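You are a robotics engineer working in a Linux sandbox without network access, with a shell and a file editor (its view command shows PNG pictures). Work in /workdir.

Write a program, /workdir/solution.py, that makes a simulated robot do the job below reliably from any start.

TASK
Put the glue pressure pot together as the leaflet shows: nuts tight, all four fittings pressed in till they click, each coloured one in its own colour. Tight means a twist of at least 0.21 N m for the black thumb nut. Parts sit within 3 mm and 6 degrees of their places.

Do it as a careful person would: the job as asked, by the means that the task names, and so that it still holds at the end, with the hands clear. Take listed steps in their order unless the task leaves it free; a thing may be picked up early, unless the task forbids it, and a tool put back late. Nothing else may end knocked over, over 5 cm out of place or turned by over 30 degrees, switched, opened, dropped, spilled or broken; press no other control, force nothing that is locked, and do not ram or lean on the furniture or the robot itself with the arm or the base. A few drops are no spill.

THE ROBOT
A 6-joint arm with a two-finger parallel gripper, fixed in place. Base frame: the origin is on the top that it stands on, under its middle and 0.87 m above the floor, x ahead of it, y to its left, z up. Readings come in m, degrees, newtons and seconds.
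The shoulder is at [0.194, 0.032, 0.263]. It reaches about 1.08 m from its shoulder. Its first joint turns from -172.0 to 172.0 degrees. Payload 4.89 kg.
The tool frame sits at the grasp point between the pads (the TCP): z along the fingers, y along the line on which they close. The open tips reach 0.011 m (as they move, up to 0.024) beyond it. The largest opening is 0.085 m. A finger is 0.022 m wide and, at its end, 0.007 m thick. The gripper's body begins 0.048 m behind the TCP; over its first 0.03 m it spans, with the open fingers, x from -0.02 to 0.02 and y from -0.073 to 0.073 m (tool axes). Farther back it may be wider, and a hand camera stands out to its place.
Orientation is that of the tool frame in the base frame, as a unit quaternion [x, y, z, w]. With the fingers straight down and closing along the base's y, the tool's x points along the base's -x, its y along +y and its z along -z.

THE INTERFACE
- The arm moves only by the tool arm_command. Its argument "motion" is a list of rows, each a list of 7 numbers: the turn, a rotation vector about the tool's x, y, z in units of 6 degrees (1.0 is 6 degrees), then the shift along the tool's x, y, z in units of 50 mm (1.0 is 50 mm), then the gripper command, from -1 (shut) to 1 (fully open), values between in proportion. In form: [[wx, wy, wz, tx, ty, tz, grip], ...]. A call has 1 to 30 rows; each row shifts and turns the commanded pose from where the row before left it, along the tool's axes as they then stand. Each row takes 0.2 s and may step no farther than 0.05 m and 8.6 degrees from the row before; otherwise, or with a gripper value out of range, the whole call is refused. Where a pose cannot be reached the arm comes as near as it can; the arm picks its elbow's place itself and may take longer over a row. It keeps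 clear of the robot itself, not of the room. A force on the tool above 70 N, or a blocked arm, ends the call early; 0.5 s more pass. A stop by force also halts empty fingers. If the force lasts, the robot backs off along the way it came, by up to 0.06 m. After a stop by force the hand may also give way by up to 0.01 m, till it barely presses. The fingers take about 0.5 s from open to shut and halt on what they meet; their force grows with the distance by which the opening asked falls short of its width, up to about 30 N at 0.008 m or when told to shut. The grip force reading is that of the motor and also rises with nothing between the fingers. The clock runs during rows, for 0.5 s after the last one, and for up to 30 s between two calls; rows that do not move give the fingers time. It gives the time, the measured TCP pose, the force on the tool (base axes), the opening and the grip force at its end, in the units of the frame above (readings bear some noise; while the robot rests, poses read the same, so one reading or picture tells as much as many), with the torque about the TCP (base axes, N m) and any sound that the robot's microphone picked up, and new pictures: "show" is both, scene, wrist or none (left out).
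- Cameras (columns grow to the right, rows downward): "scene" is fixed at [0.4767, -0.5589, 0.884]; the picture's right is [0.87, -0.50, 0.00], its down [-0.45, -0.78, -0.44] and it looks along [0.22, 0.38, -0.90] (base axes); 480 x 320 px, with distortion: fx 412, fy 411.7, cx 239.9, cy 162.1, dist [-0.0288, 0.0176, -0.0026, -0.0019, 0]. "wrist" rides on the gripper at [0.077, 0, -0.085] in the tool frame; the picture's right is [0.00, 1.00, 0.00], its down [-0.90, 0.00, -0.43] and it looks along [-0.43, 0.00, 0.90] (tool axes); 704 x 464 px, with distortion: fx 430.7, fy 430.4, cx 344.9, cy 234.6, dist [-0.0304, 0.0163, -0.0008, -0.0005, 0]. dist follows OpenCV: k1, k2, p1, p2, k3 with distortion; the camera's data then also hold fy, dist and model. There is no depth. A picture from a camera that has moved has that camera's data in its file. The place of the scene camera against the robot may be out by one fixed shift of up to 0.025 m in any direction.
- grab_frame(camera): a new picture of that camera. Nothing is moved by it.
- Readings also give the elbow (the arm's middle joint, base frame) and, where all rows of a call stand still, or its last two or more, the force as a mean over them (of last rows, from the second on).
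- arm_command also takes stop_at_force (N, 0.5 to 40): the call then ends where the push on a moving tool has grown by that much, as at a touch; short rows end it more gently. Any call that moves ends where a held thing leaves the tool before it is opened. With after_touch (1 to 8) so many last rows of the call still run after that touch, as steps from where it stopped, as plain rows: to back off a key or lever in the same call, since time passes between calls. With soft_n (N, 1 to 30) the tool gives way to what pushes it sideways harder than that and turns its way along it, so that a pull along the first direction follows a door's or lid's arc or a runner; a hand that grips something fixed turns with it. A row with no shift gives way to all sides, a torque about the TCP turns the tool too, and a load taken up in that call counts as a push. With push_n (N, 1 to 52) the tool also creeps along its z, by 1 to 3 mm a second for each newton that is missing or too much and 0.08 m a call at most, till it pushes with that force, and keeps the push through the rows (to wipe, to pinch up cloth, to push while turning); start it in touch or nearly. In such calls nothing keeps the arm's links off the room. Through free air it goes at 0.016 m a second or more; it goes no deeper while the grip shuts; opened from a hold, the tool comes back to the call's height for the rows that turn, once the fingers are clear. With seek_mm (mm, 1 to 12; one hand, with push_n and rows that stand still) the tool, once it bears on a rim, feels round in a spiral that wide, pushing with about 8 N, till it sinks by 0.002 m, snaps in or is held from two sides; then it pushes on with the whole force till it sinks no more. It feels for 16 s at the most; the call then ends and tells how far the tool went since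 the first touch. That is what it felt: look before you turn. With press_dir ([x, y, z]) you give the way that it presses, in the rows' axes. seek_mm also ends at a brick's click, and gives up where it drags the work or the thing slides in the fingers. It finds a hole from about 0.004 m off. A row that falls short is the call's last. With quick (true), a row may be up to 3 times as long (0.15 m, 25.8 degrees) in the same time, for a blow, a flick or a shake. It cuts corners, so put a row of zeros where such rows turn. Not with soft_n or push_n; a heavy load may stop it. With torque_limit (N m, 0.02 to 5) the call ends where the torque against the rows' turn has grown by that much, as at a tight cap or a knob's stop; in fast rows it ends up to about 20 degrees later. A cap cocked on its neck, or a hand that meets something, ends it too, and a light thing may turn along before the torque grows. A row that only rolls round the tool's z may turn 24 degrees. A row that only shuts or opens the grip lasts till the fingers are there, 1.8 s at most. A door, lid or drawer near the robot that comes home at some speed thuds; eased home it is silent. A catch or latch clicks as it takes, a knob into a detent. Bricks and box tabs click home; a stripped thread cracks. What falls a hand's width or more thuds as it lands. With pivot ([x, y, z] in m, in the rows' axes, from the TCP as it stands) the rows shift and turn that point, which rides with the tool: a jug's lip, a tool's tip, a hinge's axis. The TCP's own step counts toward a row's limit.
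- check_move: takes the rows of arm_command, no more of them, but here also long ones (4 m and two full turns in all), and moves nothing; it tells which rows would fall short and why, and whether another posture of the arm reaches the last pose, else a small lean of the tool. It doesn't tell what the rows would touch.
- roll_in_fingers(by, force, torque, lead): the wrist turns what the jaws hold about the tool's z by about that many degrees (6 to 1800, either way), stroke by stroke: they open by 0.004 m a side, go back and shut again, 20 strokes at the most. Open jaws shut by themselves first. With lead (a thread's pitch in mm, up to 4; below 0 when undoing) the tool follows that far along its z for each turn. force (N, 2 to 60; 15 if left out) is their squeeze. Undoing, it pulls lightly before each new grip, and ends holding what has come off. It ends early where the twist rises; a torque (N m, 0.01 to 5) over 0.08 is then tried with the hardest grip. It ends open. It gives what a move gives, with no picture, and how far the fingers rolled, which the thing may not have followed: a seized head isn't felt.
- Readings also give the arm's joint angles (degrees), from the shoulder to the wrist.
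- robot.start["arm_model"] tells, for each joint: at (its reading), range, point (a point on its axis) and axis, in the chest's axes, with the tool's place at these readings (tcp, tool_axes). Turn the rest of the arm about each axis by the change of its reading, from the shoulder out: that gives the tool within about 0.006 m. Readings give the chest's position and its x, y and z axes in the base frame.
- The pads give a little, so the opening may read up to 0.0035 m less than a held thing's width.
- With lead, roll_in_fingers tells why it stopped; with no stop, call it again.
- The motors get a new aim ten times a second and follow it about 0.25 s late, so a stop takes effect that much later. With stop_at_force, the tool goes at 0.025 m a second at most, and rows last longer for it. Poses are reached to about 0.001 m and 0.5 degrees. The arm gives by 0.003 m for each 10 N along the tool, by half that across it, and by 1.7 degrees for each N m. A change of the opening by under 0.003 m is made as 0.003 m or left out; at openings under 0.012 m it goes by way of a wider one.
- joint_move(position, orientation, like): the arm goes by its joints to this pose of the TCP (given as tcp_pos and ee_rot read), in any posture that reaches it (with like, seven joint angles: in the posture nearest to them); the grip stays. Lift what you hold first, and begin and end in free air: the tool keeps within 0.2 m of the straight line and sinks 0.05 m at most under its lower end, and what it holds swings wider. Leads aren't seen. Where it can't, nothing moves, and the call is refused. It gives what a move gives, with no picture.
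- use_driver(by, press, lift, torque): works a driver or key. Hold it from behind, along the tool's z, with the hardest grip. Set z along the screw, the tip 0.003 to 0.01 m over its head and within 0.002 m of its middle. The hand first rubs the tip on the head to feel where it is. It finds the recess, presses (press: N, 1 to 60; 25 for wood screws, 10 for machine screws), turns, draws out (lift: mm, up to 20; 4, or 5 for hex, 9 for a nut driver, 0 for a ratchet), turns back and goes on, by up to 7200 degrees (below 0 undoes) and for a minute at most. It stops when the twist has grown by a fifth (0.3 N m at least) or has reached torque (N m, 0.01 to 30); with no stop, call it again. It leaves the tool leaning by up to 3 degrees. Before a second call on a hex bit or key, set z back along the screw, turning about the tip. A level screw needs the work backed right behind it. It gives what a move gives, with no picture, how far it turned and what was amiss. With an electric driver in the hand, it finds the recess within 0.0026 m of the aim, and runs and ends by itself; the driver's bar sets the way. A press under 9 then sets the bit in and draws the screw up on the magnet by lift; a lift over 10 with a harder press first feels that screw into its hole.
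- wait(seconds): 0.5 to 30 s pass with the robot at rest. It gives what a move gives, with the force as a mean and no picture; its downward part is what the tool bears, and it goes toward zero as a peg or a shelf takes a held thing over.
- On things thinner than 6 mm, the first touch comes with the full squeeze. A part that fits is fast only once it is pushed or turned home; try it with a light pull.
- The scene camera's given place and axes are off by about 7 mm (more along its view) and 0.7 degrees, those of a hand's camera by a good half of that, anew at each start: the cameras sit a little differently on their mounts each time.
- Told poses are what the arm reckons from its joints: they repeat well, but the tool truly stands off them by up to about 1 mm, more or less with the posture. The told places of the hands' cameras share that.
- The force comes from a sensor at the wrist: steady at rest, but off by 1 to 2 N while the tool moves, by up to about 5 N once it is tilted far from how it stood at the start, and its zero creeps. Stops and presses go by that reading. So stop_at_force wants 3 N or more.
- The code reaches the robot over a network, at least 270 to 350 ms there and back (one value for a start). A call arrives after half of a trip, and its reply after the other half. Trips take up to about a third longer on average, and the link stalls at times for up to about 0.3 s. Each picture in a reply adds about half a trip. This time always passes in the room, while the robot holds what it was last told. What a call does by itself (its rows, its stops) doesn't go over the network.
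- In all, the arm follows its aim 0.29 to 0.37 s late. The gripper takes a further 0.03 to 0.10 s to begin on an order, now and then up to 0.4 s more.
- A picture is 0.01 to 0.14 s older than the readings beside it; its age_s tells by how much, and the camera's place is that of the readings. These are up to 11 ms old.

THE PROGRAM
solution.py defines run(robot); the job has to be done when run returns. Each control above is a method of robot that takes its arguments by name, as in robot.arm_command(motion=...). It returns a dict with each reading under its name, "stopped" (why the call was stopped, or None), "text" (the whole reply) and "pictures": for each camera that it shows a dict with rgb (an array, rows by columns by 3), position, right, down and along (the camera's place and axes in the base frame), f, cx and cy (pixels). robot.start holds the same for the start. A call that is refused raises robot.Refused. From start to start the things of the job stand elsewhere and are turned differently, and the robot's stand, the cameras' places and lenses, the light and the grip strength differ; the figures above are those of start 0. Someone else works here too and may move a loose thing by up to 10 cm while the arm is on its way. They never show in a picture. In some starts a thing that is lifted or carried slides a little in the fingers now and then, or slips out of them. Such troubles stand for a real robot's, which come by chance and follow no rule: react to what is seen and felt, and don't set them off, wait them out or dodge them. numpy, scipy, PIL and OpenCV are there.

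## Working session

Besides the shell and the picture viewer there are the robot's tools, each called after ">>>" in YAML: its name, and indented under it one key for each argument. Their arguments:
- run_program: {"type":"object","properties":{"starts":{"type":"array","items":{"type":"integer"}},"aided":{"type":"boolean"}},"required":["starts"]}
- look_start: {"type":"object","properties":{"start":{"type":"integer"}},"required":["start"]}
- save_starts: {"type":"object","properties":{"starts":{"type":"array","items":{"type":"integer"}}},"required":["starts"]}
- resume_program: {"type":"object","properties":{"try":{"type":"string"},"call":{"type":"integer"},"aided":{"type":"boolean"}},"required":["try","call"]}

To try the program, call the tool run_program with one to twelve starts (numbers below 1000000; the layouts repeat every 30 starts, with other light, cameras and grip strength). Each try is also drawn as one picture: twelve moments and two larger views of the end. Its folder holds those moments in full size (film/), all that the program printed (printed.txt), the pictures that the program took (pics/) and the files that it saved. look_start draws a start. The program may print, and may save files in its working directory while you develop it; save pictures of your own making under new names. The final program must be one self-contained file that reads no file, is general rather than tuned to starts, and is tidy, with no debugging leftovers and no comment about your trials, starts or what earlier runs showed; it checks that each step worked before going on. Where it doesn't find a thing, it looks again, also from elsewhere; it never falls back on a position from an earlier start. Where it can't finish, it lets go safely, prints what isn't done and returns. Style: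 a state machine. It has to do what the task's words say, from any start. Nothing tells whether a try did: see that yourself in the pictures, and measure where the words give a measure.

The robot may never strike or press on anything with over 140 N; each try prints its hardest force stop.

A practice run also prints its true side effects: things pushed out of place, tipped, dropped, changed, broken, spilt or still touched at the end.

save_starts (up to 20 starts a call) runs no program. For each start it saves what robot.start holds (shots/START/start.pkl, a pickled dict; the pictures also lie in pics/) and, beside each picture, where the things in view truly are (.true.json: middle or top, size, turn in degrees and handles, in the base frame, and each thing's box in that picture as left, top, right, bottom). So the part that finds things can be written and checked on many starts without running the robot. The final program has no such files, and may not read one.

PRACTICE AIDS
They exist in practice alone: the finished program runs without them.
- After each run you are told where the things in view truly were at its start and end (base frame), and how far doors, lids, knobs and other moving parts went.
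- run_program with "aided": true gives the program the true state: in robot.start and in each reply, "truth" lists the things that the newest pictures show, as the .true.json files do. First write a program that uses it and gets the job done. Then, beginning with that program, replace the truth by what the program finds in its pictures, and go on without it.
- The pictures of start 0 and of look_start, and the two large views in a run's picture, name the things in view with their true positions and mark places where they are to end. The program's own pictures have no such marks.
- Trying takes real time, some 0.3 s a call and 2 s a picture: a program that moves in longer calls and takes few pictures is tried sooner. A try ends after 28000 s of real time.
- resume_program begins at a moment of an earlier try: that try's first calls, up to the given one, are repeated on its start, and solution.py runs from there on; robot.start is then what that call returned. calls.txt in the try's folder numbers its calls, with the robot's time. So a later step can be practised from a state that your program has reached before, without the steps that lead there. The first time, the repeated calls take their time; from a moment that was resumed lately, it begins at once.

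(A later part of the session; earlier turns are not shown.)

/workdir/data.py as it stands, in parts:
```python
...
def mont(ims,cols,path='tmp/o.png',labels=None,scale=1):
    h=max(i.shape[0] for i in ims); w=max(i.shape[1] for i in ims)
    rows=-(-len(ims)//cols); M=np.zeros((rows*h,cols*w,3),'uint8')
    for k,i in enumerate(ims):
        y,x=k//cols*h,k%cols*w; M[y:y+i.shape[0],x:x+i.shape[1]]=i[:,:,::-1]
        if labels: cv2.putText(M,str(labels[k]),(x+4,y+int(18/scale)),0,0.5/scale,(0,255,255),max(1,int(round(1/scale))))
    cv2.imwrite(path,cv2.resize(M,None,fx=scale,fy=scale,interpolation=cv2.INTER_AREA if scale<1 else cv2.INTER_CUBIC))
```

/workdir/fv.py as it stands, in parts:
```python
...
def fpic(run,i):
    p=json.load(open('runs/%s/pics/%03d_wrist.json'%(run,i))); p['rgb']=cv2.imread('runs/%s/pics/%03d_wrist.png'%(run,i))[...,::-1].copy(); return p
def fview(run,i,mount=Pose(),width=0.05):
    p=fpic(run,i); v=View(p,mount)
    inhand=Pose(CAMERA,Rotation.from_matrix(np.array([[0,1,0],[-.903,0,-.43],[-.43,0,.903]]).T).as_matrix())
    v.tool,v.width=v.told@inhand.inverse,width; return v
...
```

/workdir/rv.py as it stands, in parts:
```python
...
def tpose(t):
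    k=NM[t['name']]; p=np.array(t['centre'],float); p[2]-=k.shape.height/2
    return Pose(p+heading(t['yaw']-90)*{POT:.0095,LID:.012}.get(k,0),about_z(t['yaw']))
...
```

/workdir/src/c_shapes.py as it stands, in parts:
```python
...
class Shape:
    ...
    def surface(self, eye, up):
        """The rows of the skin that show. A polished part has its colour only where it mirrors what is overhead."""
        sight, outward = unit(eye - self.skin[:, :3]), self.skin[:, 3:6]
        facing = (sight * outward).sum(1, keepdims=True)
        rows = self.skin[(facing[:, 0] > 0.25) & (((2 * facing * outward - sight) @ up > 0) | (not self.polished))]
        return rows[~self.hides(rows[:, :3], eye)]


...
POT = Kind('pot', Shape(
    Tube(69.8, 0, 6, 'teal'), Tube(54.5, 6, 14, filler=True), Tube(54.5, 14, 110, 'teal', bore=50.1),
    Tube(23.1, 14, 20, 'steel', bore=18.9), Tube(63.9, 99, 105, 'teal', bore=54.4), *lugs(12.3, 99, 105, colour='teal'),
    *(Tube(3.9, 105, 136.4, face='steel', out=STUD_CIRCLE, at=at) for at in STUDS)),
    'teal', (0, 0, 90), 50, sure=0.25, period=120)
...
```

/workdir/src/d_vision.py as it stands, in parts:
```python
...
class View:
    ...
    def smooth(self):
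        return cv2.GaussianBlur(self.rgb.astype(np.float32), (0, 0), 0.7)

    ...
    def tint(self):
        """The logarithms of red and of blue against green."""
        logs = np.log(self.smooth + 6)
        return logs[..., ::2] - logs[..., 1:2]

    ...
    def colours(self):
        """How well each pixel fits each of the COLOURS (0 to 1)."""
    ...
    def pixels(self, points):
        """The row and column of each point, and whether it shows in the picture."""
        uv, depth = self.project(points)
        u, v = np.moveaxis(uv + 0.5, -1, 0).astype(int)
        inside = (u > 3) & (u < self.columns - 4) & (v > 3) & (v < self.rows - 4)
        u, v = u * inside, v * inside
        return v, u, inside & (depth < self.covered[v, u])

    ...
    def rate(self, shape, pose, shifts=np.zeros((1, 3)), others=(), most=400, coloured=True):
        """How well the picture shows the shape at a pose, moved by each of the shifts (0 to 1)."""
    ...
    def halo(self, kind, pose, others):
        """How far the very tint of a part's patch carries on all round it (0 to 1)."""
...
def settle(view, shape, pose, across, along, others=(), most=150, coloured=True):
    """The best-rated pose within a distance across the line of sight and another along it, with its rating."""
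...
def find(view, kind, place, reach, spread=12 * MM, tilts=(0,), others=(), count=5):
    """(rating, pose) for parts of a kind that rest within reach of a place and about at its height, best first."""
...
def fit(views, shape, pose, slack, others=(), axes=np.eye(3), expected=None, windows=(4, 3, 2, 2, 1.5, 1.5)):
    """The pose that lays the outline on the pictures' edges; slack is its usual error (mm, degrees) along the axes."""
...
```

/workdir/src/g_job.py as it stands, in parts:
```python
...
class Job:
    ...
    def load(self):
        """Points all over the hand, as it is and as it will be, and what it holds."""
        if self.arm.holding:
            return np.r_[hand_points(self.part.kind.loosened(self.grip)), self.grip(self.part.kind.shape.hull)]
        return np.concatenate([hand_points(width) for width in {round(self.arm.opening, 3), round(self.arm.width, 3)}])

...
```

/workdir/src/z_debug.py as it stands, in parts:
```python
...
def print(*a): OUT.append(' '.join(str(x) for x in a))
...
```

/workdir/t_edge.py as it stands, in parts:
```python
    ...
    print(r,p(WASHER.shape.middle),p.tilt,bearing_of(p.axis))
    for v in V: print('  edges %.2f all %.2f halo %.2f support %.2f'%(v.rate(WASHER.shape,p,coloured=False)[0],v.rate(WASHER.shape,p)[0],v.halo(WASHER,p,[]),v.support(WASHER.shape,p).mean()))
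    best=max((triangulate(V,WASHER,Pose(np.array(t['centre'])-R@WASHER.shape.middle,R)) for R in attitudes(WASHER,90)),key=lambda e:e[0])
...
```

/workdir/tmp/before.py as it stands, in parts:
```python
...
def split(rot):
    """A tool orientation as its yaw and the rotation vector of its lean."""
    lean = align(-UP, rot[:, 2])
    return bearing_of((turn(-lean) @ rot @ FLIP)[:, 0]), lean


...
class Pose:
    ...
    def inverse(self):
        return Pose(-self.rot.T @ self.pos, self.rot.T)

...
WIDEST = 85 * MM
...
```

View /workdir/tmp/o.png

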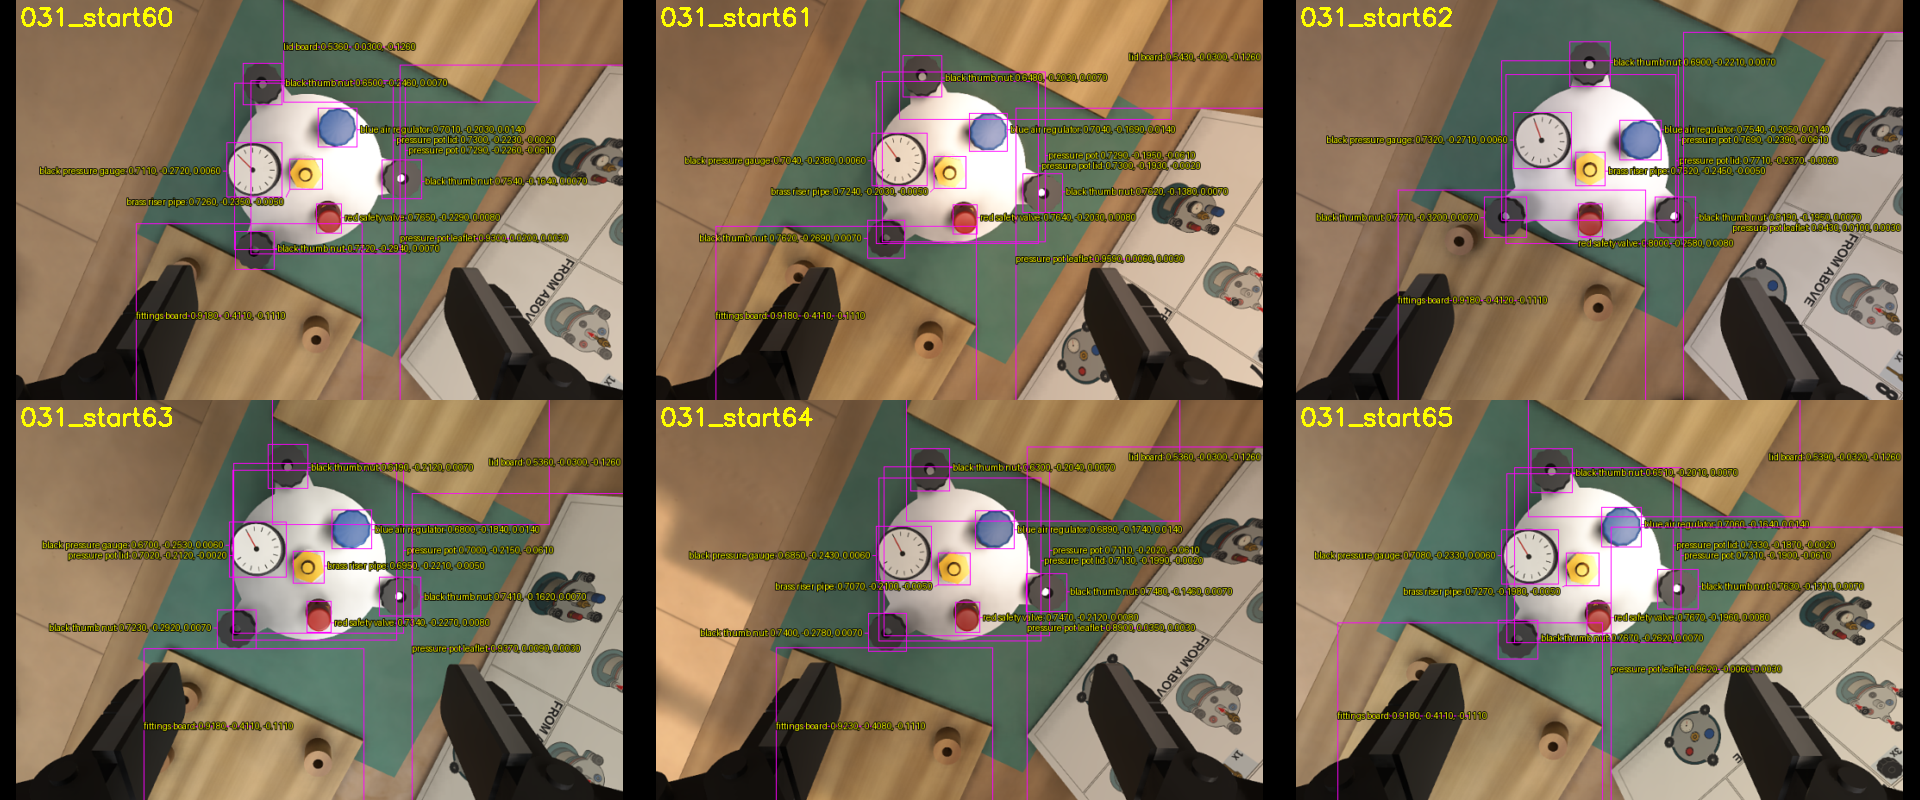

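>>> run_program:
  starts: [66,67,68,69,70,71]

```text
start 66: the program ran to its end; ended at 1440 s after 260 calls; force stops 0; side effects: none; picture: runs/032_start66/film.png
truly, at the start (base frame, m): pressure pot middle [0.778, -0.232, -0.061], turned -49.0 degrees; glue strainer middle [0.854, -0.348, -0.084], turned -45.0 degrees; lid gasket middle [0.981, -0.412, -0.118], turned -45.0 degrees; pressure pot lid middle [0.539, 0.034, -0.107], turned -41.0 degrees; thick washer middle [0.588, -0.112, -0.118], turned -41.0 degrees; thick washer middle [0.629, -0.066, -0.118], turned -41.0 degrees; thick washer middle [0.67, -0.019, -0.118], turned -41.0 degrees; black thumb nut middle [0.404, -0.037, -0.113], turned -41.0 degrees; black thumb nut middle [0.455, -0.082, -0.113], turned -41.0 degrees; black thumb nut middle [0.506, -0.127, -0.113], turned -41.0 degrees; blue air regulator middle [0.798, -0.412, -0.089], turned -45.0 degrees; black pressure gauge middle [0.858, -0.472, -0.097], turned -45.0 degrees; red safety valve middle [0.918, -0.532, -0.095], turned -45.0 degrees; brass riser pipe middle [0.914, -0.288, -0.068], turned -45.0 degrees
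truly, at the end (base frame, m): pressure pot middle [0.776, -0.232, -0.061], turned -49.0 degrees; lid gasket middle [0.768, -0.238, -0.021], turned -1.0 degrees; pressure pot lid middle [0.778, -0.231, -0.002], turned -49.0 degrees; black thumb nut middle [0.783, -0.313, 0.007], turned 151.0 degrees; black thumb nut middle [0.697, -0.213, 0.007], turned -22.0 degrees; black thumb nut middle [0.827, -0.189, 0.007], turned 29.0 degrees; blue air regulator middle [0.762, -0.2, 0.014], turned -49.0 degrees; black pressure gauge middle [0.739, -0.265, 0.006], turned -49.0 degrees; red safety valve middle [0.807, -0.252, 0.008], turned -49.0 degrees; brass riser pipe middle [0.769, -0.239, -0.005], turned -49.0 degrees; fittings board middle [0.918, -0.411, -0.111], turned -45.0 degrees; pressure pot leaflet middle [0.86, 0.043, 0.003], turned -45.0 degrees
CARRY: the part slipped out of the fingers
CARRY: the part slipped out of the fingers
The pressure pot is put together.

start 67: the program ran to its end; ended at 1352 s after 236 calls; force stops 0; side effects: none; picture: runs/032_start67/film.png
truly, at the start (base frame, m): pressure pot middle [0.706, -0.189, -0.061], turned -40.0 degrees; glue strainer middle [0.854, -0.348, -0.084], turned -45.0 degrees; lid gasket middle [0.982, -0.411, -0.118], turned -45.0 degrees; pressure pot lid middle [0.538, 0.028, -0.107], turned -43.0 degrees; thick washer middle [0.583, -0.119, -0.118], turned -43.0 degrees; thick washer middle [0.625, -0.074, -0.118], turned -43.0 degrees; thick washer middle [0.667, -0.028, -0.118], turned -43.0 degrees; black thumb nut middle [0.401, -0.039, -0.113], turned -43.0 degrees; black thumb nut middle [0.451, -0.085, -0.113], turned -43.0 degrees; black thumb nut middle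 [0.501, -0.131, -0.113], turned -43.0 degrees; blue air regulator middle [0.798, -0.411, -0.089], turned -45.0 degrees; black pressure gauge middle [0.858, -0.471, -0.097], turned -45.0 degrees; red safety valve middle [0.918, -0.532, -0.095], turned -45.0 degrees; brass riser pipe middle [0.914, -0.288, -0.068], turned -45.0 degrees; lid board middle [0.531, -0.03, -0.126], turned -43.0 degrees; pressure pot leaflet middle [0.944, -0.005, 0.003], turned -31.0 degrees
truly, at the end (base frame, m): pressure pot middle [0.705, -0.188, -0.061], turned -41.0 degrees; lid gasket middle [0.698, -0.195, -0.021], turned 8.0 degrees; pressure pot lid middle [0.706, -0.186, -0.002], turned -41.0 degrees; black thumb nut middle [0.724, -0.267, 0.007], turned -8.0 degrees; black thumb nut middle [0.624, -0.181, 0.007], turned -10.0 degrees; black thumb nut middle [0.749, -0.138, 0.007], turned -3.0 degrees; blue air regulator middle [0.685, -0.157, 0.014], turned -40.0 degrees; black pressure gauge middle [0.673, -0.225, 0.006], turned -42.0 degrees; red safety valve middle [0.738, -0.202, 0.008], turned -40.0 degrees; brass riser pipe middle [0.699, -0.195, -0.005], turned -41.0 degrees; pressure pot leaflet middle [0.944, -0.005, 0.003], turned -31.0 degrees; lid board middle [0.531, -0.03, -0.126], turned -43.0 degrees; fittings board middle [0.918, -0.411, -0.111], turned -45.0 degrees
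The pressure pot is put together.

start 68: the program ran to its end; ended at 1360 s after 237 calls; force stops 0; side effects: none; picture: runs/032_start68/film.png
truly, at the start (base frame, m): pressure pot middle [0.697, -0.24, -0.061], turned -28.0 degrees; glue strainer middle [0.859, -0.336, -0.084], turned -42.0 degrees; lid gasket middle [0.99, -0.393, -0.118], turned -42.0 degrees; pressure pot lid middle [0.543, 0.033, -0.107], turned -45.0 degrees; thick washer middle [0.581, -0.116, -0.118], turned -45.0 degrees; thick washer middle [0.625, -0.072, -0.118], turned -45.0 degrees; thick washer middle [0.67, -0.028, -0.118], turned -45.0 degrees; black thumb nut middle [0.403, -0.027, -0.113], turned -45.0 degrees; black thumb nut middle [0.451, -0.076, -0.113], turned -45.0 degrees; black thumb nut middle [0.499, -0.124, -0.113], turned -45.0 degrees; blue air regulator middle [0.806, -0.403, -0.089], turned -42.0 degrees; black pressure gauge middle [0.87, -0.46, -0.097], turned -42.0 degrees; red safety valve middle [0.933, -0.516, -0.095], turned -42.0 degrees; brass riser pipe middle [0.916, -0.273, -0.068], turned -42.0 degrees; lid board middle [0.534, -0.025, -0.126], turned -45.0 degrees
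truly, at the end (base frame, m): pressure pot middle [0.696, -0.24, -0.061], turned -28.0 degrees; lid gasket middle [0.692, -0.249, -0.021], turned 20.0 degrees; pressure pot lid middle [0.697, -0.237, -0.002], turned -28.0 degrees; black thumb nut middle [0.732, -0.313, 0.007], turned -31.0 degrees; black thumb nut middle [0.616, -0.251, 0.007], turned -31.0 degrees; black thumb nut middle [0.728, -0.181, 0.007], turned -12.0 degrees; blue air regulator middle [0.67, -0.214, 0.014], turned -28.0 degrees; black pressure gauge middle [0.672, -0.283, 0.006], turned -26.0 degrees; red safety valve middle [0.731, -0.247, 0.008], turned -27.0 degrees; brass riser pipe middle [0.691, -0.248, -0.005], turned -28.0 degrees; fittings board middle [0.926, -0.396, -0.111], turned -42.0 degrees; pressure pot leaflet middle [0.95, 0.015, 0.003], turned -38.0 degrees; lid board middle [0.534, -0.025, -0.126], turned -45.0 degrees
The pressure pot is put together.

start 69: the program ran to its end; ended at 1251 s after 89 calls; force stops 0; side effects: none; picture: runs/032_start69/film.png
truly, at the start (base frame, m): pressure pot middle [0.735, -0.231, -0.061], turned -38.0 degrees; glue strainer middle [0.854, -0.348, -0.084], turned -45.0 degrees; lid gasket middle [0.981, -0.412, -0.118], turned -45.0 degrees; pressure pot lid middle [0.544, 0.028, -0.107], turned -45.0 degrees; thick washer middle [0.584, -0.12, -0.118], turned -45.0 degrees; thick washer middle [0.628, -0.076, -0.118], turned -45.0 degrees; thick washer middle [0.672, -0.033, -0.118], turned -45.0 degrees; black thumb nut middle [0.405, -0.033, -0.113], turned -45.0 degrees; black thumb nut middle [0.453, -0.081, -0.113], turned -45.0 degrees; black thumb nut middle [0.501, -0.129, -0.113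], turned -45.0 degrees; blue air regulator middle [0.798, -0.412, -0.089], turned -45.0 degrees; black pressure gauge middle [0.858, -0.472, -0.097], turned -45.0 degrees; red safety valve middle [0.918, -0.532, -0.095], turned -45.0 degrees; brass riser pipe middle [0.914, -0.288, -0.068], turned -45.0 degrees; lid board middle [0.536, -0.03, -0.126], turned -45.0 degrees
truly, at the end (base frame, m): pressure pot middle [0.735, -0.231, -0.061], turned -38.0 degrees; glue strainer middle [0.854, -0.348, -0.084], turned -45.0 degrees; lid gasket middle [0.981, -0.412, -0.118], turned -45.0 degrees; pressure pot lid middle [0.544, 0.028, -0.107], turned -45.0 degrees; thick washer middle [0.584, -0.12, -0.118], turned -45.0 degrees; thick washer middle [0.628, -0.076, -0.118], turned -45.0 degrees; thick washer middle [0.672, -0.033, -0.118], turned -45.0 degrees; blue air regulator middle [0.798, -0.412, -0.089], turned -45.0 degrees; black pressure gauge middle [0.858, -0.472, -0.097], turned -45.0 degrees; red safety valve middle [0.918, -0.532, -0.095], turned -45.0 degrees; brass riser pipe middle [0.914, -0.288, -0.068], turned -45.0 degrees
SURVEY: the pot is nowhere to be seen
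SURVEY: the pot is nowhere to be seen
SURVEY: the pot is nowhere to be seen
SURVEY: the pot is nowhere to be seen
SURVEY: the pot is nowhere to be seen
SURVEY: the pot is nowhere to be seen
SURVEY: the pot is nowhere to be seen
SURVEY: the pot is nowhere to be seen
SURVEY: the pot is nowhere to be seen
SURVEY: the pot is nowhere to be seen
SURVEY: the pot is nowhere to be seen
Not done: fit the strainer, fit the gasket, fit the lid, fit the washer, fit the washer, fit the washer, fit the thumb nut, fit the thumb nut, fit the thumb nut, fit the riser pipe, fit the blue regulator, fit the black gauge, fit the red valve, tighten the nuts.

start 70: the program ran to its end; ended at 1345 s after 235 calls; force stops 0; side effects: none; picture: runs/032_start70/film.png
truly, at the start (base frame, m): pressure pot middle [0.744, -0.258, -0.061], turned -37.0 degrees; glue strainer middle [0.854, -0.348, -0.084], turned -45.0 degrees; lid gasket middle [0.982, -0.411, -0.118], turned -45.0 degrees; pressure pot lid middle [0.544, 0.035, -0.107], turned -45.0 degrees; thick washer middle [0.583, -0.114, -0.118], turned -45.0 degrees; thick washer middle [0.627, -0.07, -0.118], turned -45.0 degrees; thick washer middle [0.671, -0.027, -0.118], turned -45.0 degrees; black thumb nut middle [0.405, -0.026, -0.113], turned -45.0 degrees; black thumb nut middle [0.453, -0.074, -0.113], turned -45.0 degrees; black thumb nut middle [0.5, -0.123, -0.113], turned -45.0 degrees; blue air regulator middle [0.798, -0.411, -0.089], turned -45.0 degrees; black pressure gauge middle [0.858, -0.471, -0.097], turned -45.0 degrees; red safety valve middle [0.918, -0.532, -0.095], turned -45.0 degrees; brass riser pipe middle [0.914, -0.288, -0.068], turned -45.0 degrees; lid board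 middle [0.536, -0.023, -0.126], turned -45.0 degrees
truly, at the end (base frame, m): pressure pot middle [0.743, -0.258, -0.061], turned -37.0 degrees; lid gasket middle [0.738, -0.266, -0.021], turned 12.0 degrees; pressure pot lid middle [0.744, -0.255, -0.002], turned -36.0 degrees; black thumb nut middle [0.767, -0.335, 0.007], turned -21.0 degrees; black thumb nut middle [0.662, -0.256, 0.007], turned -5.0 degrees; black thumb nut middle [0.782, -0.204, 0.007], turned -16.0 degrees; blue air regulator middle [0.721, -0.229, 0.014], turned -36.0 degrees; black pressure gauge middle [0.713, -0.297, 0.006], turned -36.0 degrees; red safety valve middle [0.777, -0.27, 0.008], turned -37.0 degrees; brass riser pipe middle [0.737, -0.265, -0.005], turned -37.0 degrees; fittings board middle [0.918, -0.411, -0.111], turned -45.0 degrees; pressure pot leaflet middle [0.863, 0.055, 0.003], turned -37.0 degrees
The pressure pot is put together.

start 71: the program ran to its end; ended at 984 s after 173 calls; force stops 0; side effects: none; picture: runs/032_start71/film.png
truly, at the start (base frame, m): pressure pot middle [0.693, -0.233, -0.061], turned -22.0 degrees; glue strainer middle [0.858, -0.342, -0.084], turned -43.0 degrees; lid gasket middle [0.987, -0.401, -0.118], turned -43.0 degrees; pressure pot lid middle [0.53, 0.026, -0.107], turned -41.0 degrees; thick washer middle [0.581, -0.119, -0.118], turned -41.0 degrees; thick washer middle [0.621, -0.072, -0.118], turned -41.0 degrees; thick washer middle [0.661, -0.025, -0.118], turned -41.0 degrees; black thumb nut middle [0.396, -0.046, -0.113], turned -41.0 degrees; black thumb nut middle [0.447, -0.09, -0.113], turned -41.0 degrees; black thumb nut middle [0.499, -0.134, -0.113], turned -41.0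 degrees; blue air regulator middle [0.803, -0.407, -0.089], turned -43.0 degrees; black pressure gauge middle [0.866, -0.465, -0.097], turned -43.0 degrees; red safety valve middle [0.928, -0.523, -0.095], turned -43.0 degrees; brass riser pipe middle [0.916, -0.28, -0.068], turned -43.0 degrees; lid board middle [0.526, -0.032, -0.126], turned -41.0 degrees
truly, at the end (base frame, m): pressure pot middle [0.693, -0.233, -0.061], turned -22.0 degrees; glue strainer middle [0.858, -0.343, -0.105], turned 64.0 degrees; lid gasket middle [0.987, -0.401, -0.118], turned -43.0 degrees; pressure pot lid middle [0.53, 0.026, -0.107], turned -41.0 degrees; thick washer middle [0.621, -0.072, -0.118], turned -41.0 degrees; thick washer middle [0.661, -0.025, -0.118], turned -41.0 degrees; blue air regulator middle [0.803, -0.407, -0.089], turned -43.0 degrees; black pressure gauge middle [0.866, -0.465, -0.097], turned -43.0 degrees; red safety valve middle [0.928, -0.523, -0.095], turned -43.0 degrees; brass riser pipe middle [0.916, -0.28, -0.068], turned -43.0 degrees; fittings board middle [0.924, -0.403, -0.111], turned -43.0 degrees; yellow cloth middle [1.156, -0.299, -0.114], its own corners [[1.128, -0.333, -0.111], [1.225, -0.393, -0.129], [1.09, -0.297, -0.119], [1.131, -0.224, -0.125]], 23% lying open; pressure pot leaflet middle [0.929, 0.019, 0.003], turned -40.0 degrees
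CARRY: the part slipped out of the fingers
RELEASE: the strainer has been put down, to be taken anew
RELEASE: the strainer has been put down, to be taken anew
RELEASE: the strainer has been put down, to be taken anew
RELEASE: the strainer has been put down, to be taken anew
RELEASE: the strainer has been put down, to be taken anew
RELEASE: the strainer has been put down, to be taken anew
CARRY: the part slipped out of the fingers
RELEASE: the strainer has been put down, to be taken anew
RELEASE: the strainer has been put down, to be taken anew
RELEASE: the strainer has been put down, to be taken anew
Not done: fit the strainer, fit the gasket, fit the lid, fit the washer, fit the washer, fit the washer, fit the thumb nut, fit the thumb nut, fit the thumb nut, fit the riser pipe, fit the blue regulator, fit the black gauge, fit the red valve, tighten the nuts.
```

```bash
cd /workdir && export OMP_NUM_THREADS=1 OPENBLAS_NUM_THREADS=1; md5sum solution.py; cat fm.py fv.py; ls runs/032_start69/pics | head -24; ls runs/032_start71/pics | wc -l; python fm.py 032_start69 4 0.55 $(ls runs/032_start69/pics | grep wrist.png | head -8 | cut -d_ -f1)
```

```text
78a8da9b8af085b0e0fd7af044e1be0d  solution.py
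# fm.py run cols scale idx...  montage of a final run's pictures
import sys,cv2,numpy as np,data
run=sys.argv[1]; ims=[]
for i in sys.argv[4:]:
    im=cv2.imread('runs/%s/pics/%03d_wrist.png'%(run,int(i)))[...,::-1]; ims.append((255*(im/255.)**0.8).astype('uint8'))
data.mont(ims,int(sys.argv[2]),labels=sys.argv[4:],scale=float(sys.argv[3]))
# helpers for final (log-free) runs
from rv import *
import json,os
def fpic(run,i):
    p=json.load(open('runs/%s/pics/%03d_wrist.json'%(run,i))); p['rgb']=cv2.imread('runs/%s/pics/%03d_wrist.png'%(run,i))[...,::-1].copy(); return p
def fview(run,i,mount=Pose(),width=0.05):
    p=fpic(run,i); v=View(p,mount)
    inhand=Pose(CAMERA,Rotation.from_matrix(np.array([[0,1,0],[-.903,0,-.43],[-.43,0,.903]]).T).as_matrix())
    v.tool,v.width=v.told@inhand.inverse,width; return v
def ids(run): return sorted(int(os.path.basename(f)[:3]) for f in glob.glob('runs/%s/pics/*_wrist.png'%run))
def fmount(run,lid,yaw):
    f='tmp/m_%s.pkl'%run
    if os.path.exists(f): return Pose(*pickle.load(open(f,'rb')))
    pose=tpose(dict(name='pressure pot lid',centre=lid,yaw=yaw)); views=[];poses=[]
    for i in ids(run)[:22]:
        v=fview(run,i,width=WIDEST); uv,d=v.project(pose(LID.shape.middle))
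        if d<0.33 and length(uv-[345,235])<60:
            r,p=find(v,LID,pose.pos,0.15,spread=0.03,count=3)[0]; views.append(v); poses.append(fit([v],LID.shape,p,(5,5,10,.01,.01,5)))
    print(len(views),'views')
    change = np.r_[np.concatenate([np.c_[np.eye(3), -view.told.rot] for view in views]), 0.05 * np.eye(6)[3:]]
    rough = np.linalg.lstsq(change, np.r_[np.concatenate([pose.pos for pose in poses]), 0, 0, 0], rcond=None)[0]
    m,l=calibrate(views, LID.shape, Pose(rough[:3], poses[2].rot), Pose(rough[3:]),(5, 4, 3, 3, 2, 2, 1.5, 1.5, 1.5))
    pickle.dump((m.pos,m.rot),open(f,'wb')); return m
000_scene.json
000_scene.png
000_wrist.json
000_wrist.png
001_wrist.json
001_wrist.png
002_wrist.json
002_wrist.png
004_wrist.json
004_wrist.png
006_wrist.json
006_wrist.png
008_wrist.json
008_wrist.png
010_wrist.json
010_wrist.png
012_wrist.json
012_wrist.png
016_wrist.json
016_wrist.png
017_wrist.json
017_wrist.png
019_wrist.json
019_wrist.png
206
```

View /workdir/tmp/o.png

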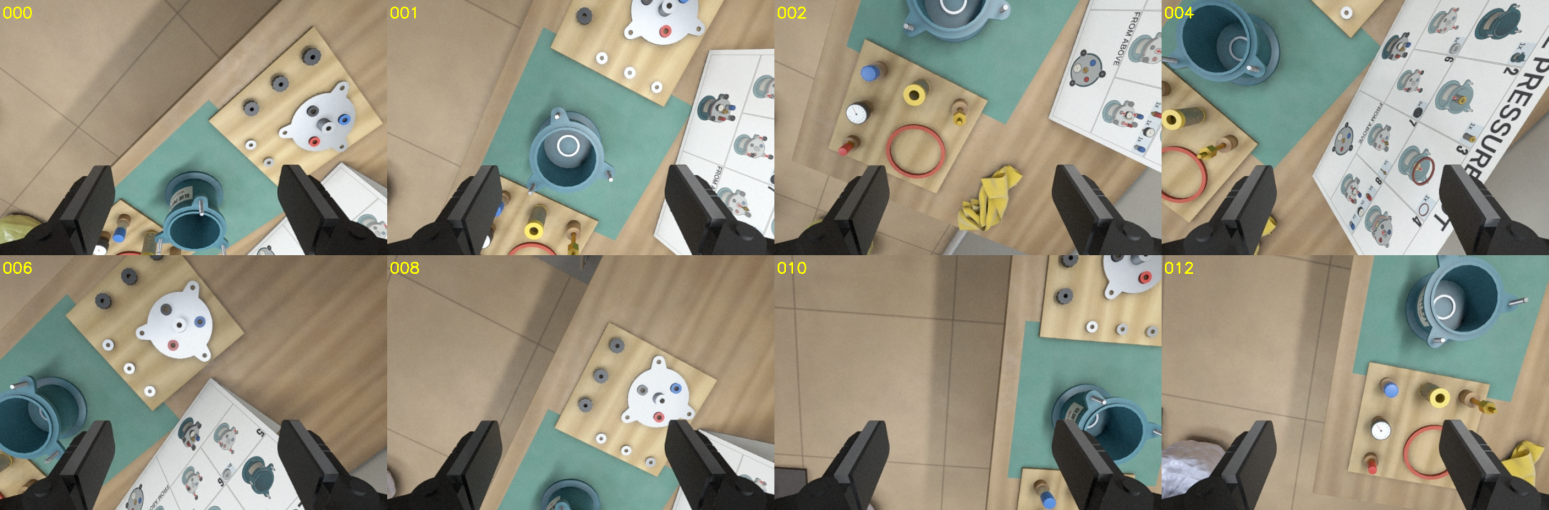

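```bash
cd /workdir && export OMP_NUM_THREADS=1 OPENBLAS_NUM_THREADS=1 && cat t_wb2.py t_col2.py | head -70; cat > t_p69.py <<'E'
from fv import *
run='032_start69'; pot=tpose(dict(name='pressure pot',centre=[0.735,-0.231,-0.061],yaw=-38)); ims=[]
for i in (1,4,12):
    v=fview(run,i,width=WIDEST)
    p=fit([v],POT.shape,settle(v,POT.shape,pot,0.02,0.02,coloured=False)[1],(5,5,10,1,1,5))
    sk=POT.shape.surface(p.inverse(v.camera.pos),p.rot[2]); sk=sk[sk[:,6]==3]; a,b,s=v.pixels(p(sk[:,:3]))
    print(i,'edges %.2f all %.2f halo %.2f'%(v.rate(POT.shape,p,coloured=False)[0],v.rate(POT.shape,p)[0],v.halo(POT,p,[])),'tint',np.percentile(v.tint[a,b][s],[10,50,90],axis=0).round(2).T.tolist())
    print('  found',[(round(float(r),2),q.pos.round(3)) for r,q in find(v,POT,np.array([0.7,-0.17,-0.05]),0.35,spread=0.15,count=3)[:3]])
    ims+=[v.rgb]+[np.repeat((v.colours[k].astype(float)*255).astype('uint8')[...,None],3,2) for k in (3,1)]
data.mont(ims,3,scale=0.6,labels=['rgb','teal','blue']*3)
E
python t_p69.py
```

```text
from t_wb import *
def steel(v,white,hi,lo):
    light=v.smooth.max(axis=2); light=light/np.percentile(light,65)
    return ramp(np.linalg.norm(v.tint-white,axis=2),hi,lo)*ramp(light,.25,.45)
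def rank(v,kind,pose):
    rays=spots(v,kind,np.r_[pose.pos[:2],-.12],0.6,40); c=pose(np.array(kind.patch)*MM)-v.camera.pos
    d=np.linalg.norm(np.cross(rays,c),axis=1); k=np.nonzero(d<0.8*kind.size*MM)[0]
    return k[0] if len(k) else 40
R=[];seen=set()
for run in sorted(os.listdir('runs'))[::-1]:
    n=int(run.split('start')[1])
    if n in seen or run<'017' or run>='024': continue
    try: views,lid=calviews(run)
    except Exception as e: continue
    seen.add(n); white=np.median(samples(views,lid)[0],0)[:2]; L=load(run); M=mount_of(run,L)
    for e in L:
        if e['tag'] not in ('survey','orient','search','locate','find_pot') or 'wrist' not in e['reply']['pictures']: continue
        if e['tag'] in('locate','search','find_pot') and e['name'] not in (WASHER.name,GAUGE.name): continue
        v=mk(e,M); T=[(k,tpose(t),t) for k in (WASHER,GAUGE) for t in truths(e,k) if t['tilt']<3 and t['centre'][2]<-.05 and (e['tag'] in ('survey','orient') or e['name']==k.name)]
        T=[(k,p,t) for k,p,t in T if v.pixels(p(k.shape.hull))[2].mean()>.95]
        if not T: continue
        maps=[v.colours[4].astype('f4'),steel(v,white,.26,.13),steel(v,white,.22,.10),steel(v,np.array([.05,-.06]),.3,.08)]; row=[[] for _ in T]
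        for m in maps:
            v.colours[4]=m
            for j,(k,p,t) in enumerate(T):
                sk=k.shape.surface(p.inverse(v.camera.pos)); sk=sk[sk[:,6]==4]; a,b,ok=v.pixels(p(sk[:,:3]))
                row[j]+=[rank(v,k,p),m[a,b].mean()]
        R+=[(k is GAUGE,e['tag']=='locate',*r) for (k,p,t),r in zip(T,row)]
R=np.array(R); np.save('tmp/wb2.npy',R)
for g in (0,1):
  for near in (0,1):
    X=R[(R[:,0]==g)&(R[:,1]==near)]; print('gauge' if g else 'washer','near' if near else 'wide',len(X))
    for j in range(4): print('   top8 %.3f top3 %.3f  member p2 %.2f p10 %.2f p50 %.2f'%((X[:,2+2*j]<8).mean(),(X[:,2+2*j]<3).mean(),*np.percentile(X[:,3+2*j],[2,10,50])))
import pickle,numpy as np
D=pickle.load(open('tmp/col.pkl','rb'))
for k in sorted(D):
    a=D[k]; l=np.log(a[:,:3]+6); f=lambda x:' '.join('%5.2f'%q for q in np.percentile(x,[5,25,50,75,95]))
    print('%-32s n%6d  r/g %s | b/g %s | max %s'%(' '.join(k),len(a),f(l[:,0]-l[:,1]),f(l[:,2]-l[:,1]),np.percentile(a[:,:3].max(1),[5,25,50,75,95]).round()))
for k in [('bg','board','',''),('bg','mat','',''),('gauge','white','top','free'),('nut','dark','top','free'),('pot','teal','top','free'),('strainer','yellow','top','free')]:
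    a=D[k]; print(k)
    l=np.log(a[:,:3]+6)
    for nm,x in (('r/g',l[:,0]-l[:,1]),('b/g',l[:,2]-l[:,1]),('g/100',a[:,1]/100)): print('  ',nm,' '.join('%5.2f'%np.median(x[a[:,3]==r]) for r in range(21)))
1 edges 0.76 all 0.66 halo 0.34 tint [[-0.38, -0.31, -0.21], [0.08, 0.1, 0.12]]
  found [(0.07, array([ 0.67 , -0.184,  0.057])), (0.07, array([ 0.672, -0.183,  0.054])), (0.06, array([ 0.658, -0.206,  0.036]))]
4 edges 0.73 all 0.54 halo 0.14 tint [[-0.58, -0.41, -0.31], [0.06, 0.12, 0.14]]
  found [(0.09, array([ 0.769, -0.087,  0.089])), (0.08, array([ 0.797,  0.088, -0.017])), (0.08, array([0.848, 0.079, 0.082]))]
12 edges 0.70 all 0.59 halo 0.39 tint [[-0.39, -0.29, -0.19], [0.02, 0.09, 0.12]]
  found [(0.11, array([ 0.711, -0.273, -0.177])), (0.11, array([ 0.699, -0.33 ,  0.068])), (0.09, array([ 0.734, -0.299,  0.016]))]
```

View /workdir/tmp/o.png

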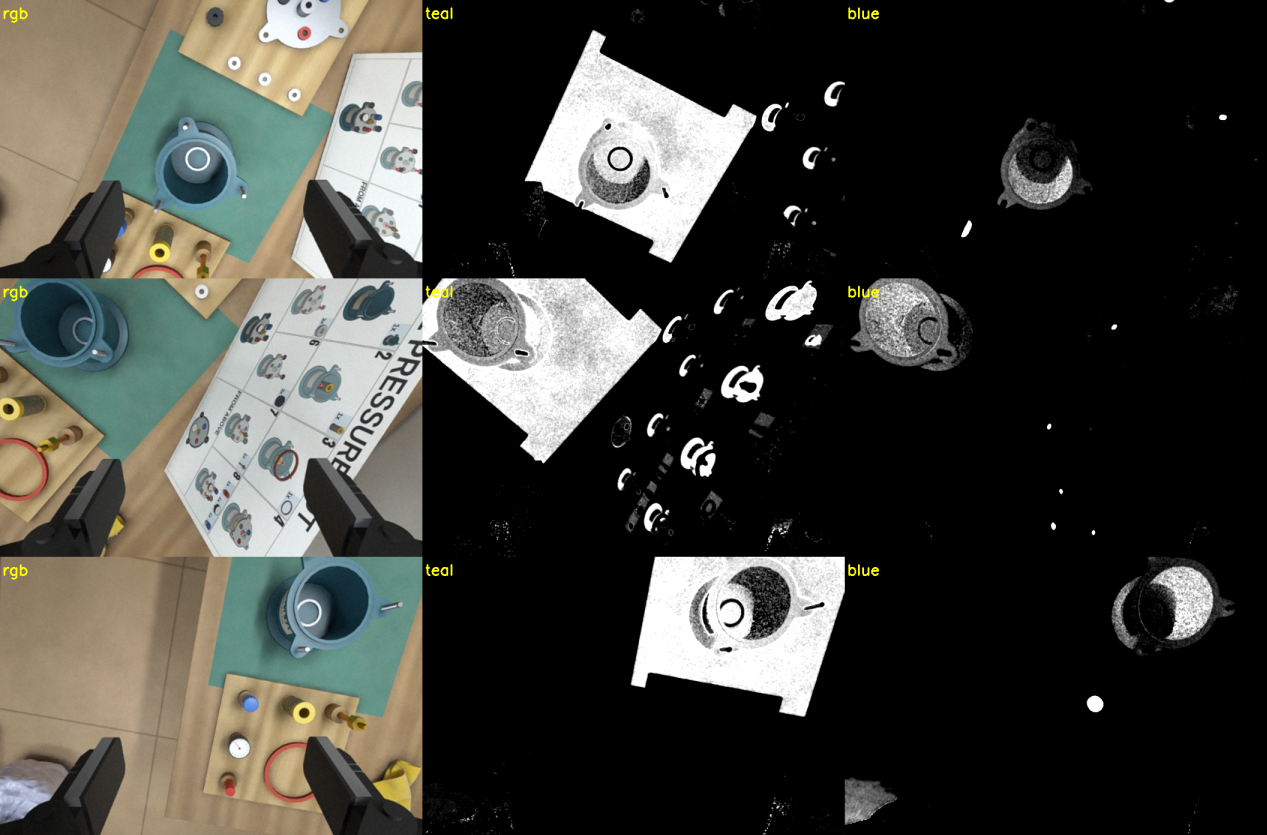

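```bash
cd /workdir && export OMP_NUM_THREADS=1 OPENBLAS_NUM_THREADS=1 && ls shots | tr '\n' ' '; ls runs/029_start58 runs/029_start58/pics | head -20; ls shots/30 shots/30/pics; cat > t_cast.py <<'E'
from fv import *
runs={}
for r in sorted(os.listdir('runs')):
    if r>='017' and r[:3] not in ('025','026','030') and os.path.exists('runs/%s/pics/001_wrist.png'%r): runs[int(r.split('start')[1])]=r
print(len(runs)); ims=[]
for n,r in sorted(runs.items()): ims.append(fpic(r,1)['rgb'])
data.mont(ims,10,labels=[str(n) for n in sorted(runs)],scale=0.25)
E
python t_cast.py
```

```text
0 1 10 11 12 13 14 15 16 17 18 19 2 20 21 22 23 24 25 26 27 28 29 3 30 31 32 33 34 35 36 37 38 39 4 5 6 7 8 9 runs/029_start58:
calls.txt
film
film.png
log.pkl
out.txt
pics
printed.txt
solution.py

runs/029_start58/pics:
000_scene.json
000_scene.png
000_wrist.json
000_wrist.png
001_wrist.json
001_wrist.png
002_wrist.json
002_wrist.png
004_wrist.json
shots/30:
pics
start.pkl

shots/30/pics:
000_scene.json
000_scene.png
000_scene.true.json
000_wrist.json
000_wrist.png
000_wrist.true.json
60
```

View /workdir/tmp/o.png

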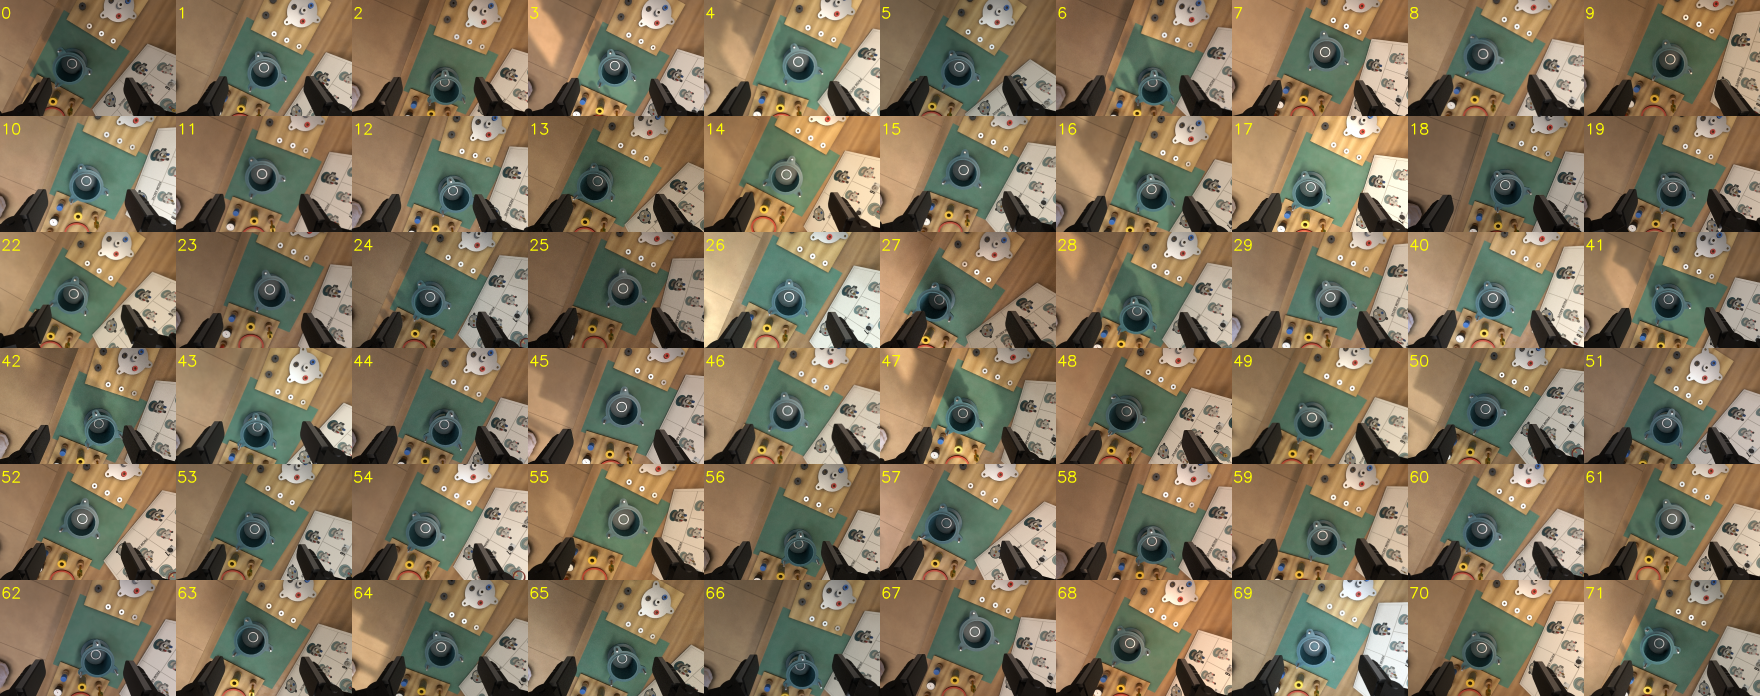

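```bash
cd /workdir && export OMP_NUM_THREADS=1 OPENBLAS_NUM_THREADS=1 && cat > t_cast.py <<'E'
from fv import *
runs={}
for r in sorted(os.listdir('runs')):
    if r>='017' and r[:3] not in ('025','026','030') and os.path.exists('runs/%s/pics/001_wrist.png'%r): runs[int(r.split('start')[1])]=r
R=[]
for n,r in sorted(runs.items()):
    T=json.load(open('shots/%d/pics/000_scene.true.json'%(n%30))); T=T if isinstance(T,list) else T.get('things') or list(T.values())[0]
    t=[t for t in T if t['name']=='pressure pot'][0]
    v=fview(r,1,width=WIDEST); v0=fview(r,0,width=WIDEST)
    p=fit([v],POT.shape,settle(v,POT.shape,tpose(t),0.02,0.02,coloured=False)[1],(5,5,10,1,1,5))
    sk=POT.shape.surface(p.inverse(v.camera.pos),p.rot[2]); sk=sk[sk[:,6]==3]; a,b,s=v.pixels(p(sk[:,:3]))
    pot=np.median(v.tint[a,b][s],axis=0); row=[n,v.rate(POT.shape,p,coloured=False)[0],*pot]
    for w in (v,v0):
        free=np.isinf(w.covered); tt=w.tint[free]; light=w.smooth.max(axis=2)[free]
        green=tt[(tt[:,0]<-0.08)&(light>30)]
        row+=[*np.median(green,axis=0),len(green)/len(tt),*np.median(tt,axis=0),*np.median(w.tint[~free],axis=0)]
    bright=v.smooth.min(axis=2); m=(bright>np.percentile(bright,92))&(v.smooth.max(axis=2)<250)
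    row+=list(np.median(v.tint[m],axis=0)) if m.any() else [0,0]
    R.append(row)
R=np.array(R); np.save('tmp/cast.npy',R)
np.set_printoptions(precision=2)
print('n edge pot | mat share | median | finger || start: mat share median finger | white')
for r in R[np.argsort(R[:,3])][[0,1,2,3,10,20,30,40,50,-4,-3,-2,-1]]: print(r)
for name,c in (('none',None),('mat',4),('median',7),('finger',9),('mat0',11),('median0',14),('finger0',16),('white',18)):
    d=R[:,2:4]-(R[:,c:c+2] if c else 0); print(name,'sd',d.std(0).round(3),'range',np.ptp(d,axis=0).round(3),'ref mean',R[:,c:c+2].mean(0).round(3) if c else '')
print(R[:,6].min(),R[:,13].min())
E
python t_cast.py
```

```text
n edge pot | mat share | median | finger || start: mat share median finger | white
[14.    0.78 -0.15 -0.08 -0.21 -0.27  0.25  0.24 -0.35  0.18 -0.22 -0.22 -0.27  0.19  0.25 -0.35  0.17 -0.23  0.11 -0.18]
[ 9.    0.74 -0.15 -0.07 -0.2  -0.26  0.26  0.25 -0.32  0.2  -0.26 -0.18 -0.28  0.01  0.33 -0.46  0.18 -0.27  0.13 -0.17]
[55.    0.76 -0.14 -0.06 -0.22 -0.25  0.25  0.25 -0.35  0.17 -0.23 -0.23 -0.24  0.16  0.26 -0.36  0.16 -0.25  0.12 -0.16]
[68.    0.74 -0.13 -0.05 -0.16 -0.26  0.22  0.28 -0.31  0.2  -0.2  -0.17 -0.24  0.24  0.28 -0.29  0.2  -0.23  0.16 -0.16]
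[59.    0.75 -0.17 -0.01 -0.22 -0.21  0.25  0.24 -0.3   0.14 -0.17 -0.22 -0.22  0.09  0.26 -0.38  0.16 -0.21  0.11 -0.14]
[ 6.    0.71 -0.28  0.01 -0.23 -0.18  0.25  0.23 -0.26  0.14 -0.13 -0.23 -0.19  0.05  0.28 -0.35  0.13 -0.16  0.08 -0.09]
[54.    0.76 -0.24  0.03 -0.26 -0.17  0.27  0.1  -0.2   0.1  -0.12 -0.27 -0.17  0.27  0.07 -0.18  0.11 -0.13  0.06 -0.08]
[23.    0.75 -0.2   0.04 -0.26 -0.15  0.27  0.2  -0.24  0.12 -0.12 -0.27 -0.15  0.21  0.21 -0.25  0.14 -0.17  0.07 -0.08]
[44.    0.73 -0.24  0.06 -0.27 -0.14  0.25  0.2  -0.24  0.09 -0.1  -0.27 -0.14  0.14  0.21 -0.25  0.14 -0.17  0.06 -0.07]
[51.    0.74 -0.27  0.07 -0.29 -0.11  0.24  0.18 -0.2   0.07 -0.07 -0.3  -0.11  0.08  0.18 -0.21  0.12 -0.13  0.05 -0.04]
[66.    0.72 -0.31  0.07 -0.31 -0.13  0.25  0.16 -0.23  0.05 -0.08 -0.3  -0.13  0.06  0.16 -0.23  0.07 -0.12  0.02 -0.06]
[62.    0.76 -0.27  0.1  -0.28 -0.11  0.27  0.2  -0.2   0.09 -0.06 -0.28 -0.11  0.08  0.25 -0.29  0.1  -0.08  0.05 -0.03]
[69.    0.76 -0.31  0.1  -0.36 -0.08  0.28  0.11 -0.19  0.01 -0.04 -0.37 -0.07  0.17  0.12 -0.2   0.02 -0.07 -0.02 -0.  ]
none sd [0.05 0.04] range [0.2  0.18] ref mean 
mat sd [0.04 0.01] range [0.15 0.06] ref mean [-0.26 -0.17]
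median sd [0.04 0.02] range [0.18 0.09] ref mean [ 0.2  -0.26]
finger sd [0.04 0.01] range [0.16 0.08] ref mean [ 0.11 -0.13]
mat0 sd [0.04 0.01] range [0.16 0.07] ref mean [-0.26 -0.17]
median0 sd [0.06 0.05] range [0.3 0.2] ref mean [ 0.21 -0.28]
finger0 sd [0.05 0.02] range [0.23 0.14] ref mean [ 0.13 -0.17]
white sd [0.04 0.02] range [0.18 0.14] ref mean [ 0.07 -0.09]
0.22449170535103818 0.011774443124977508
```

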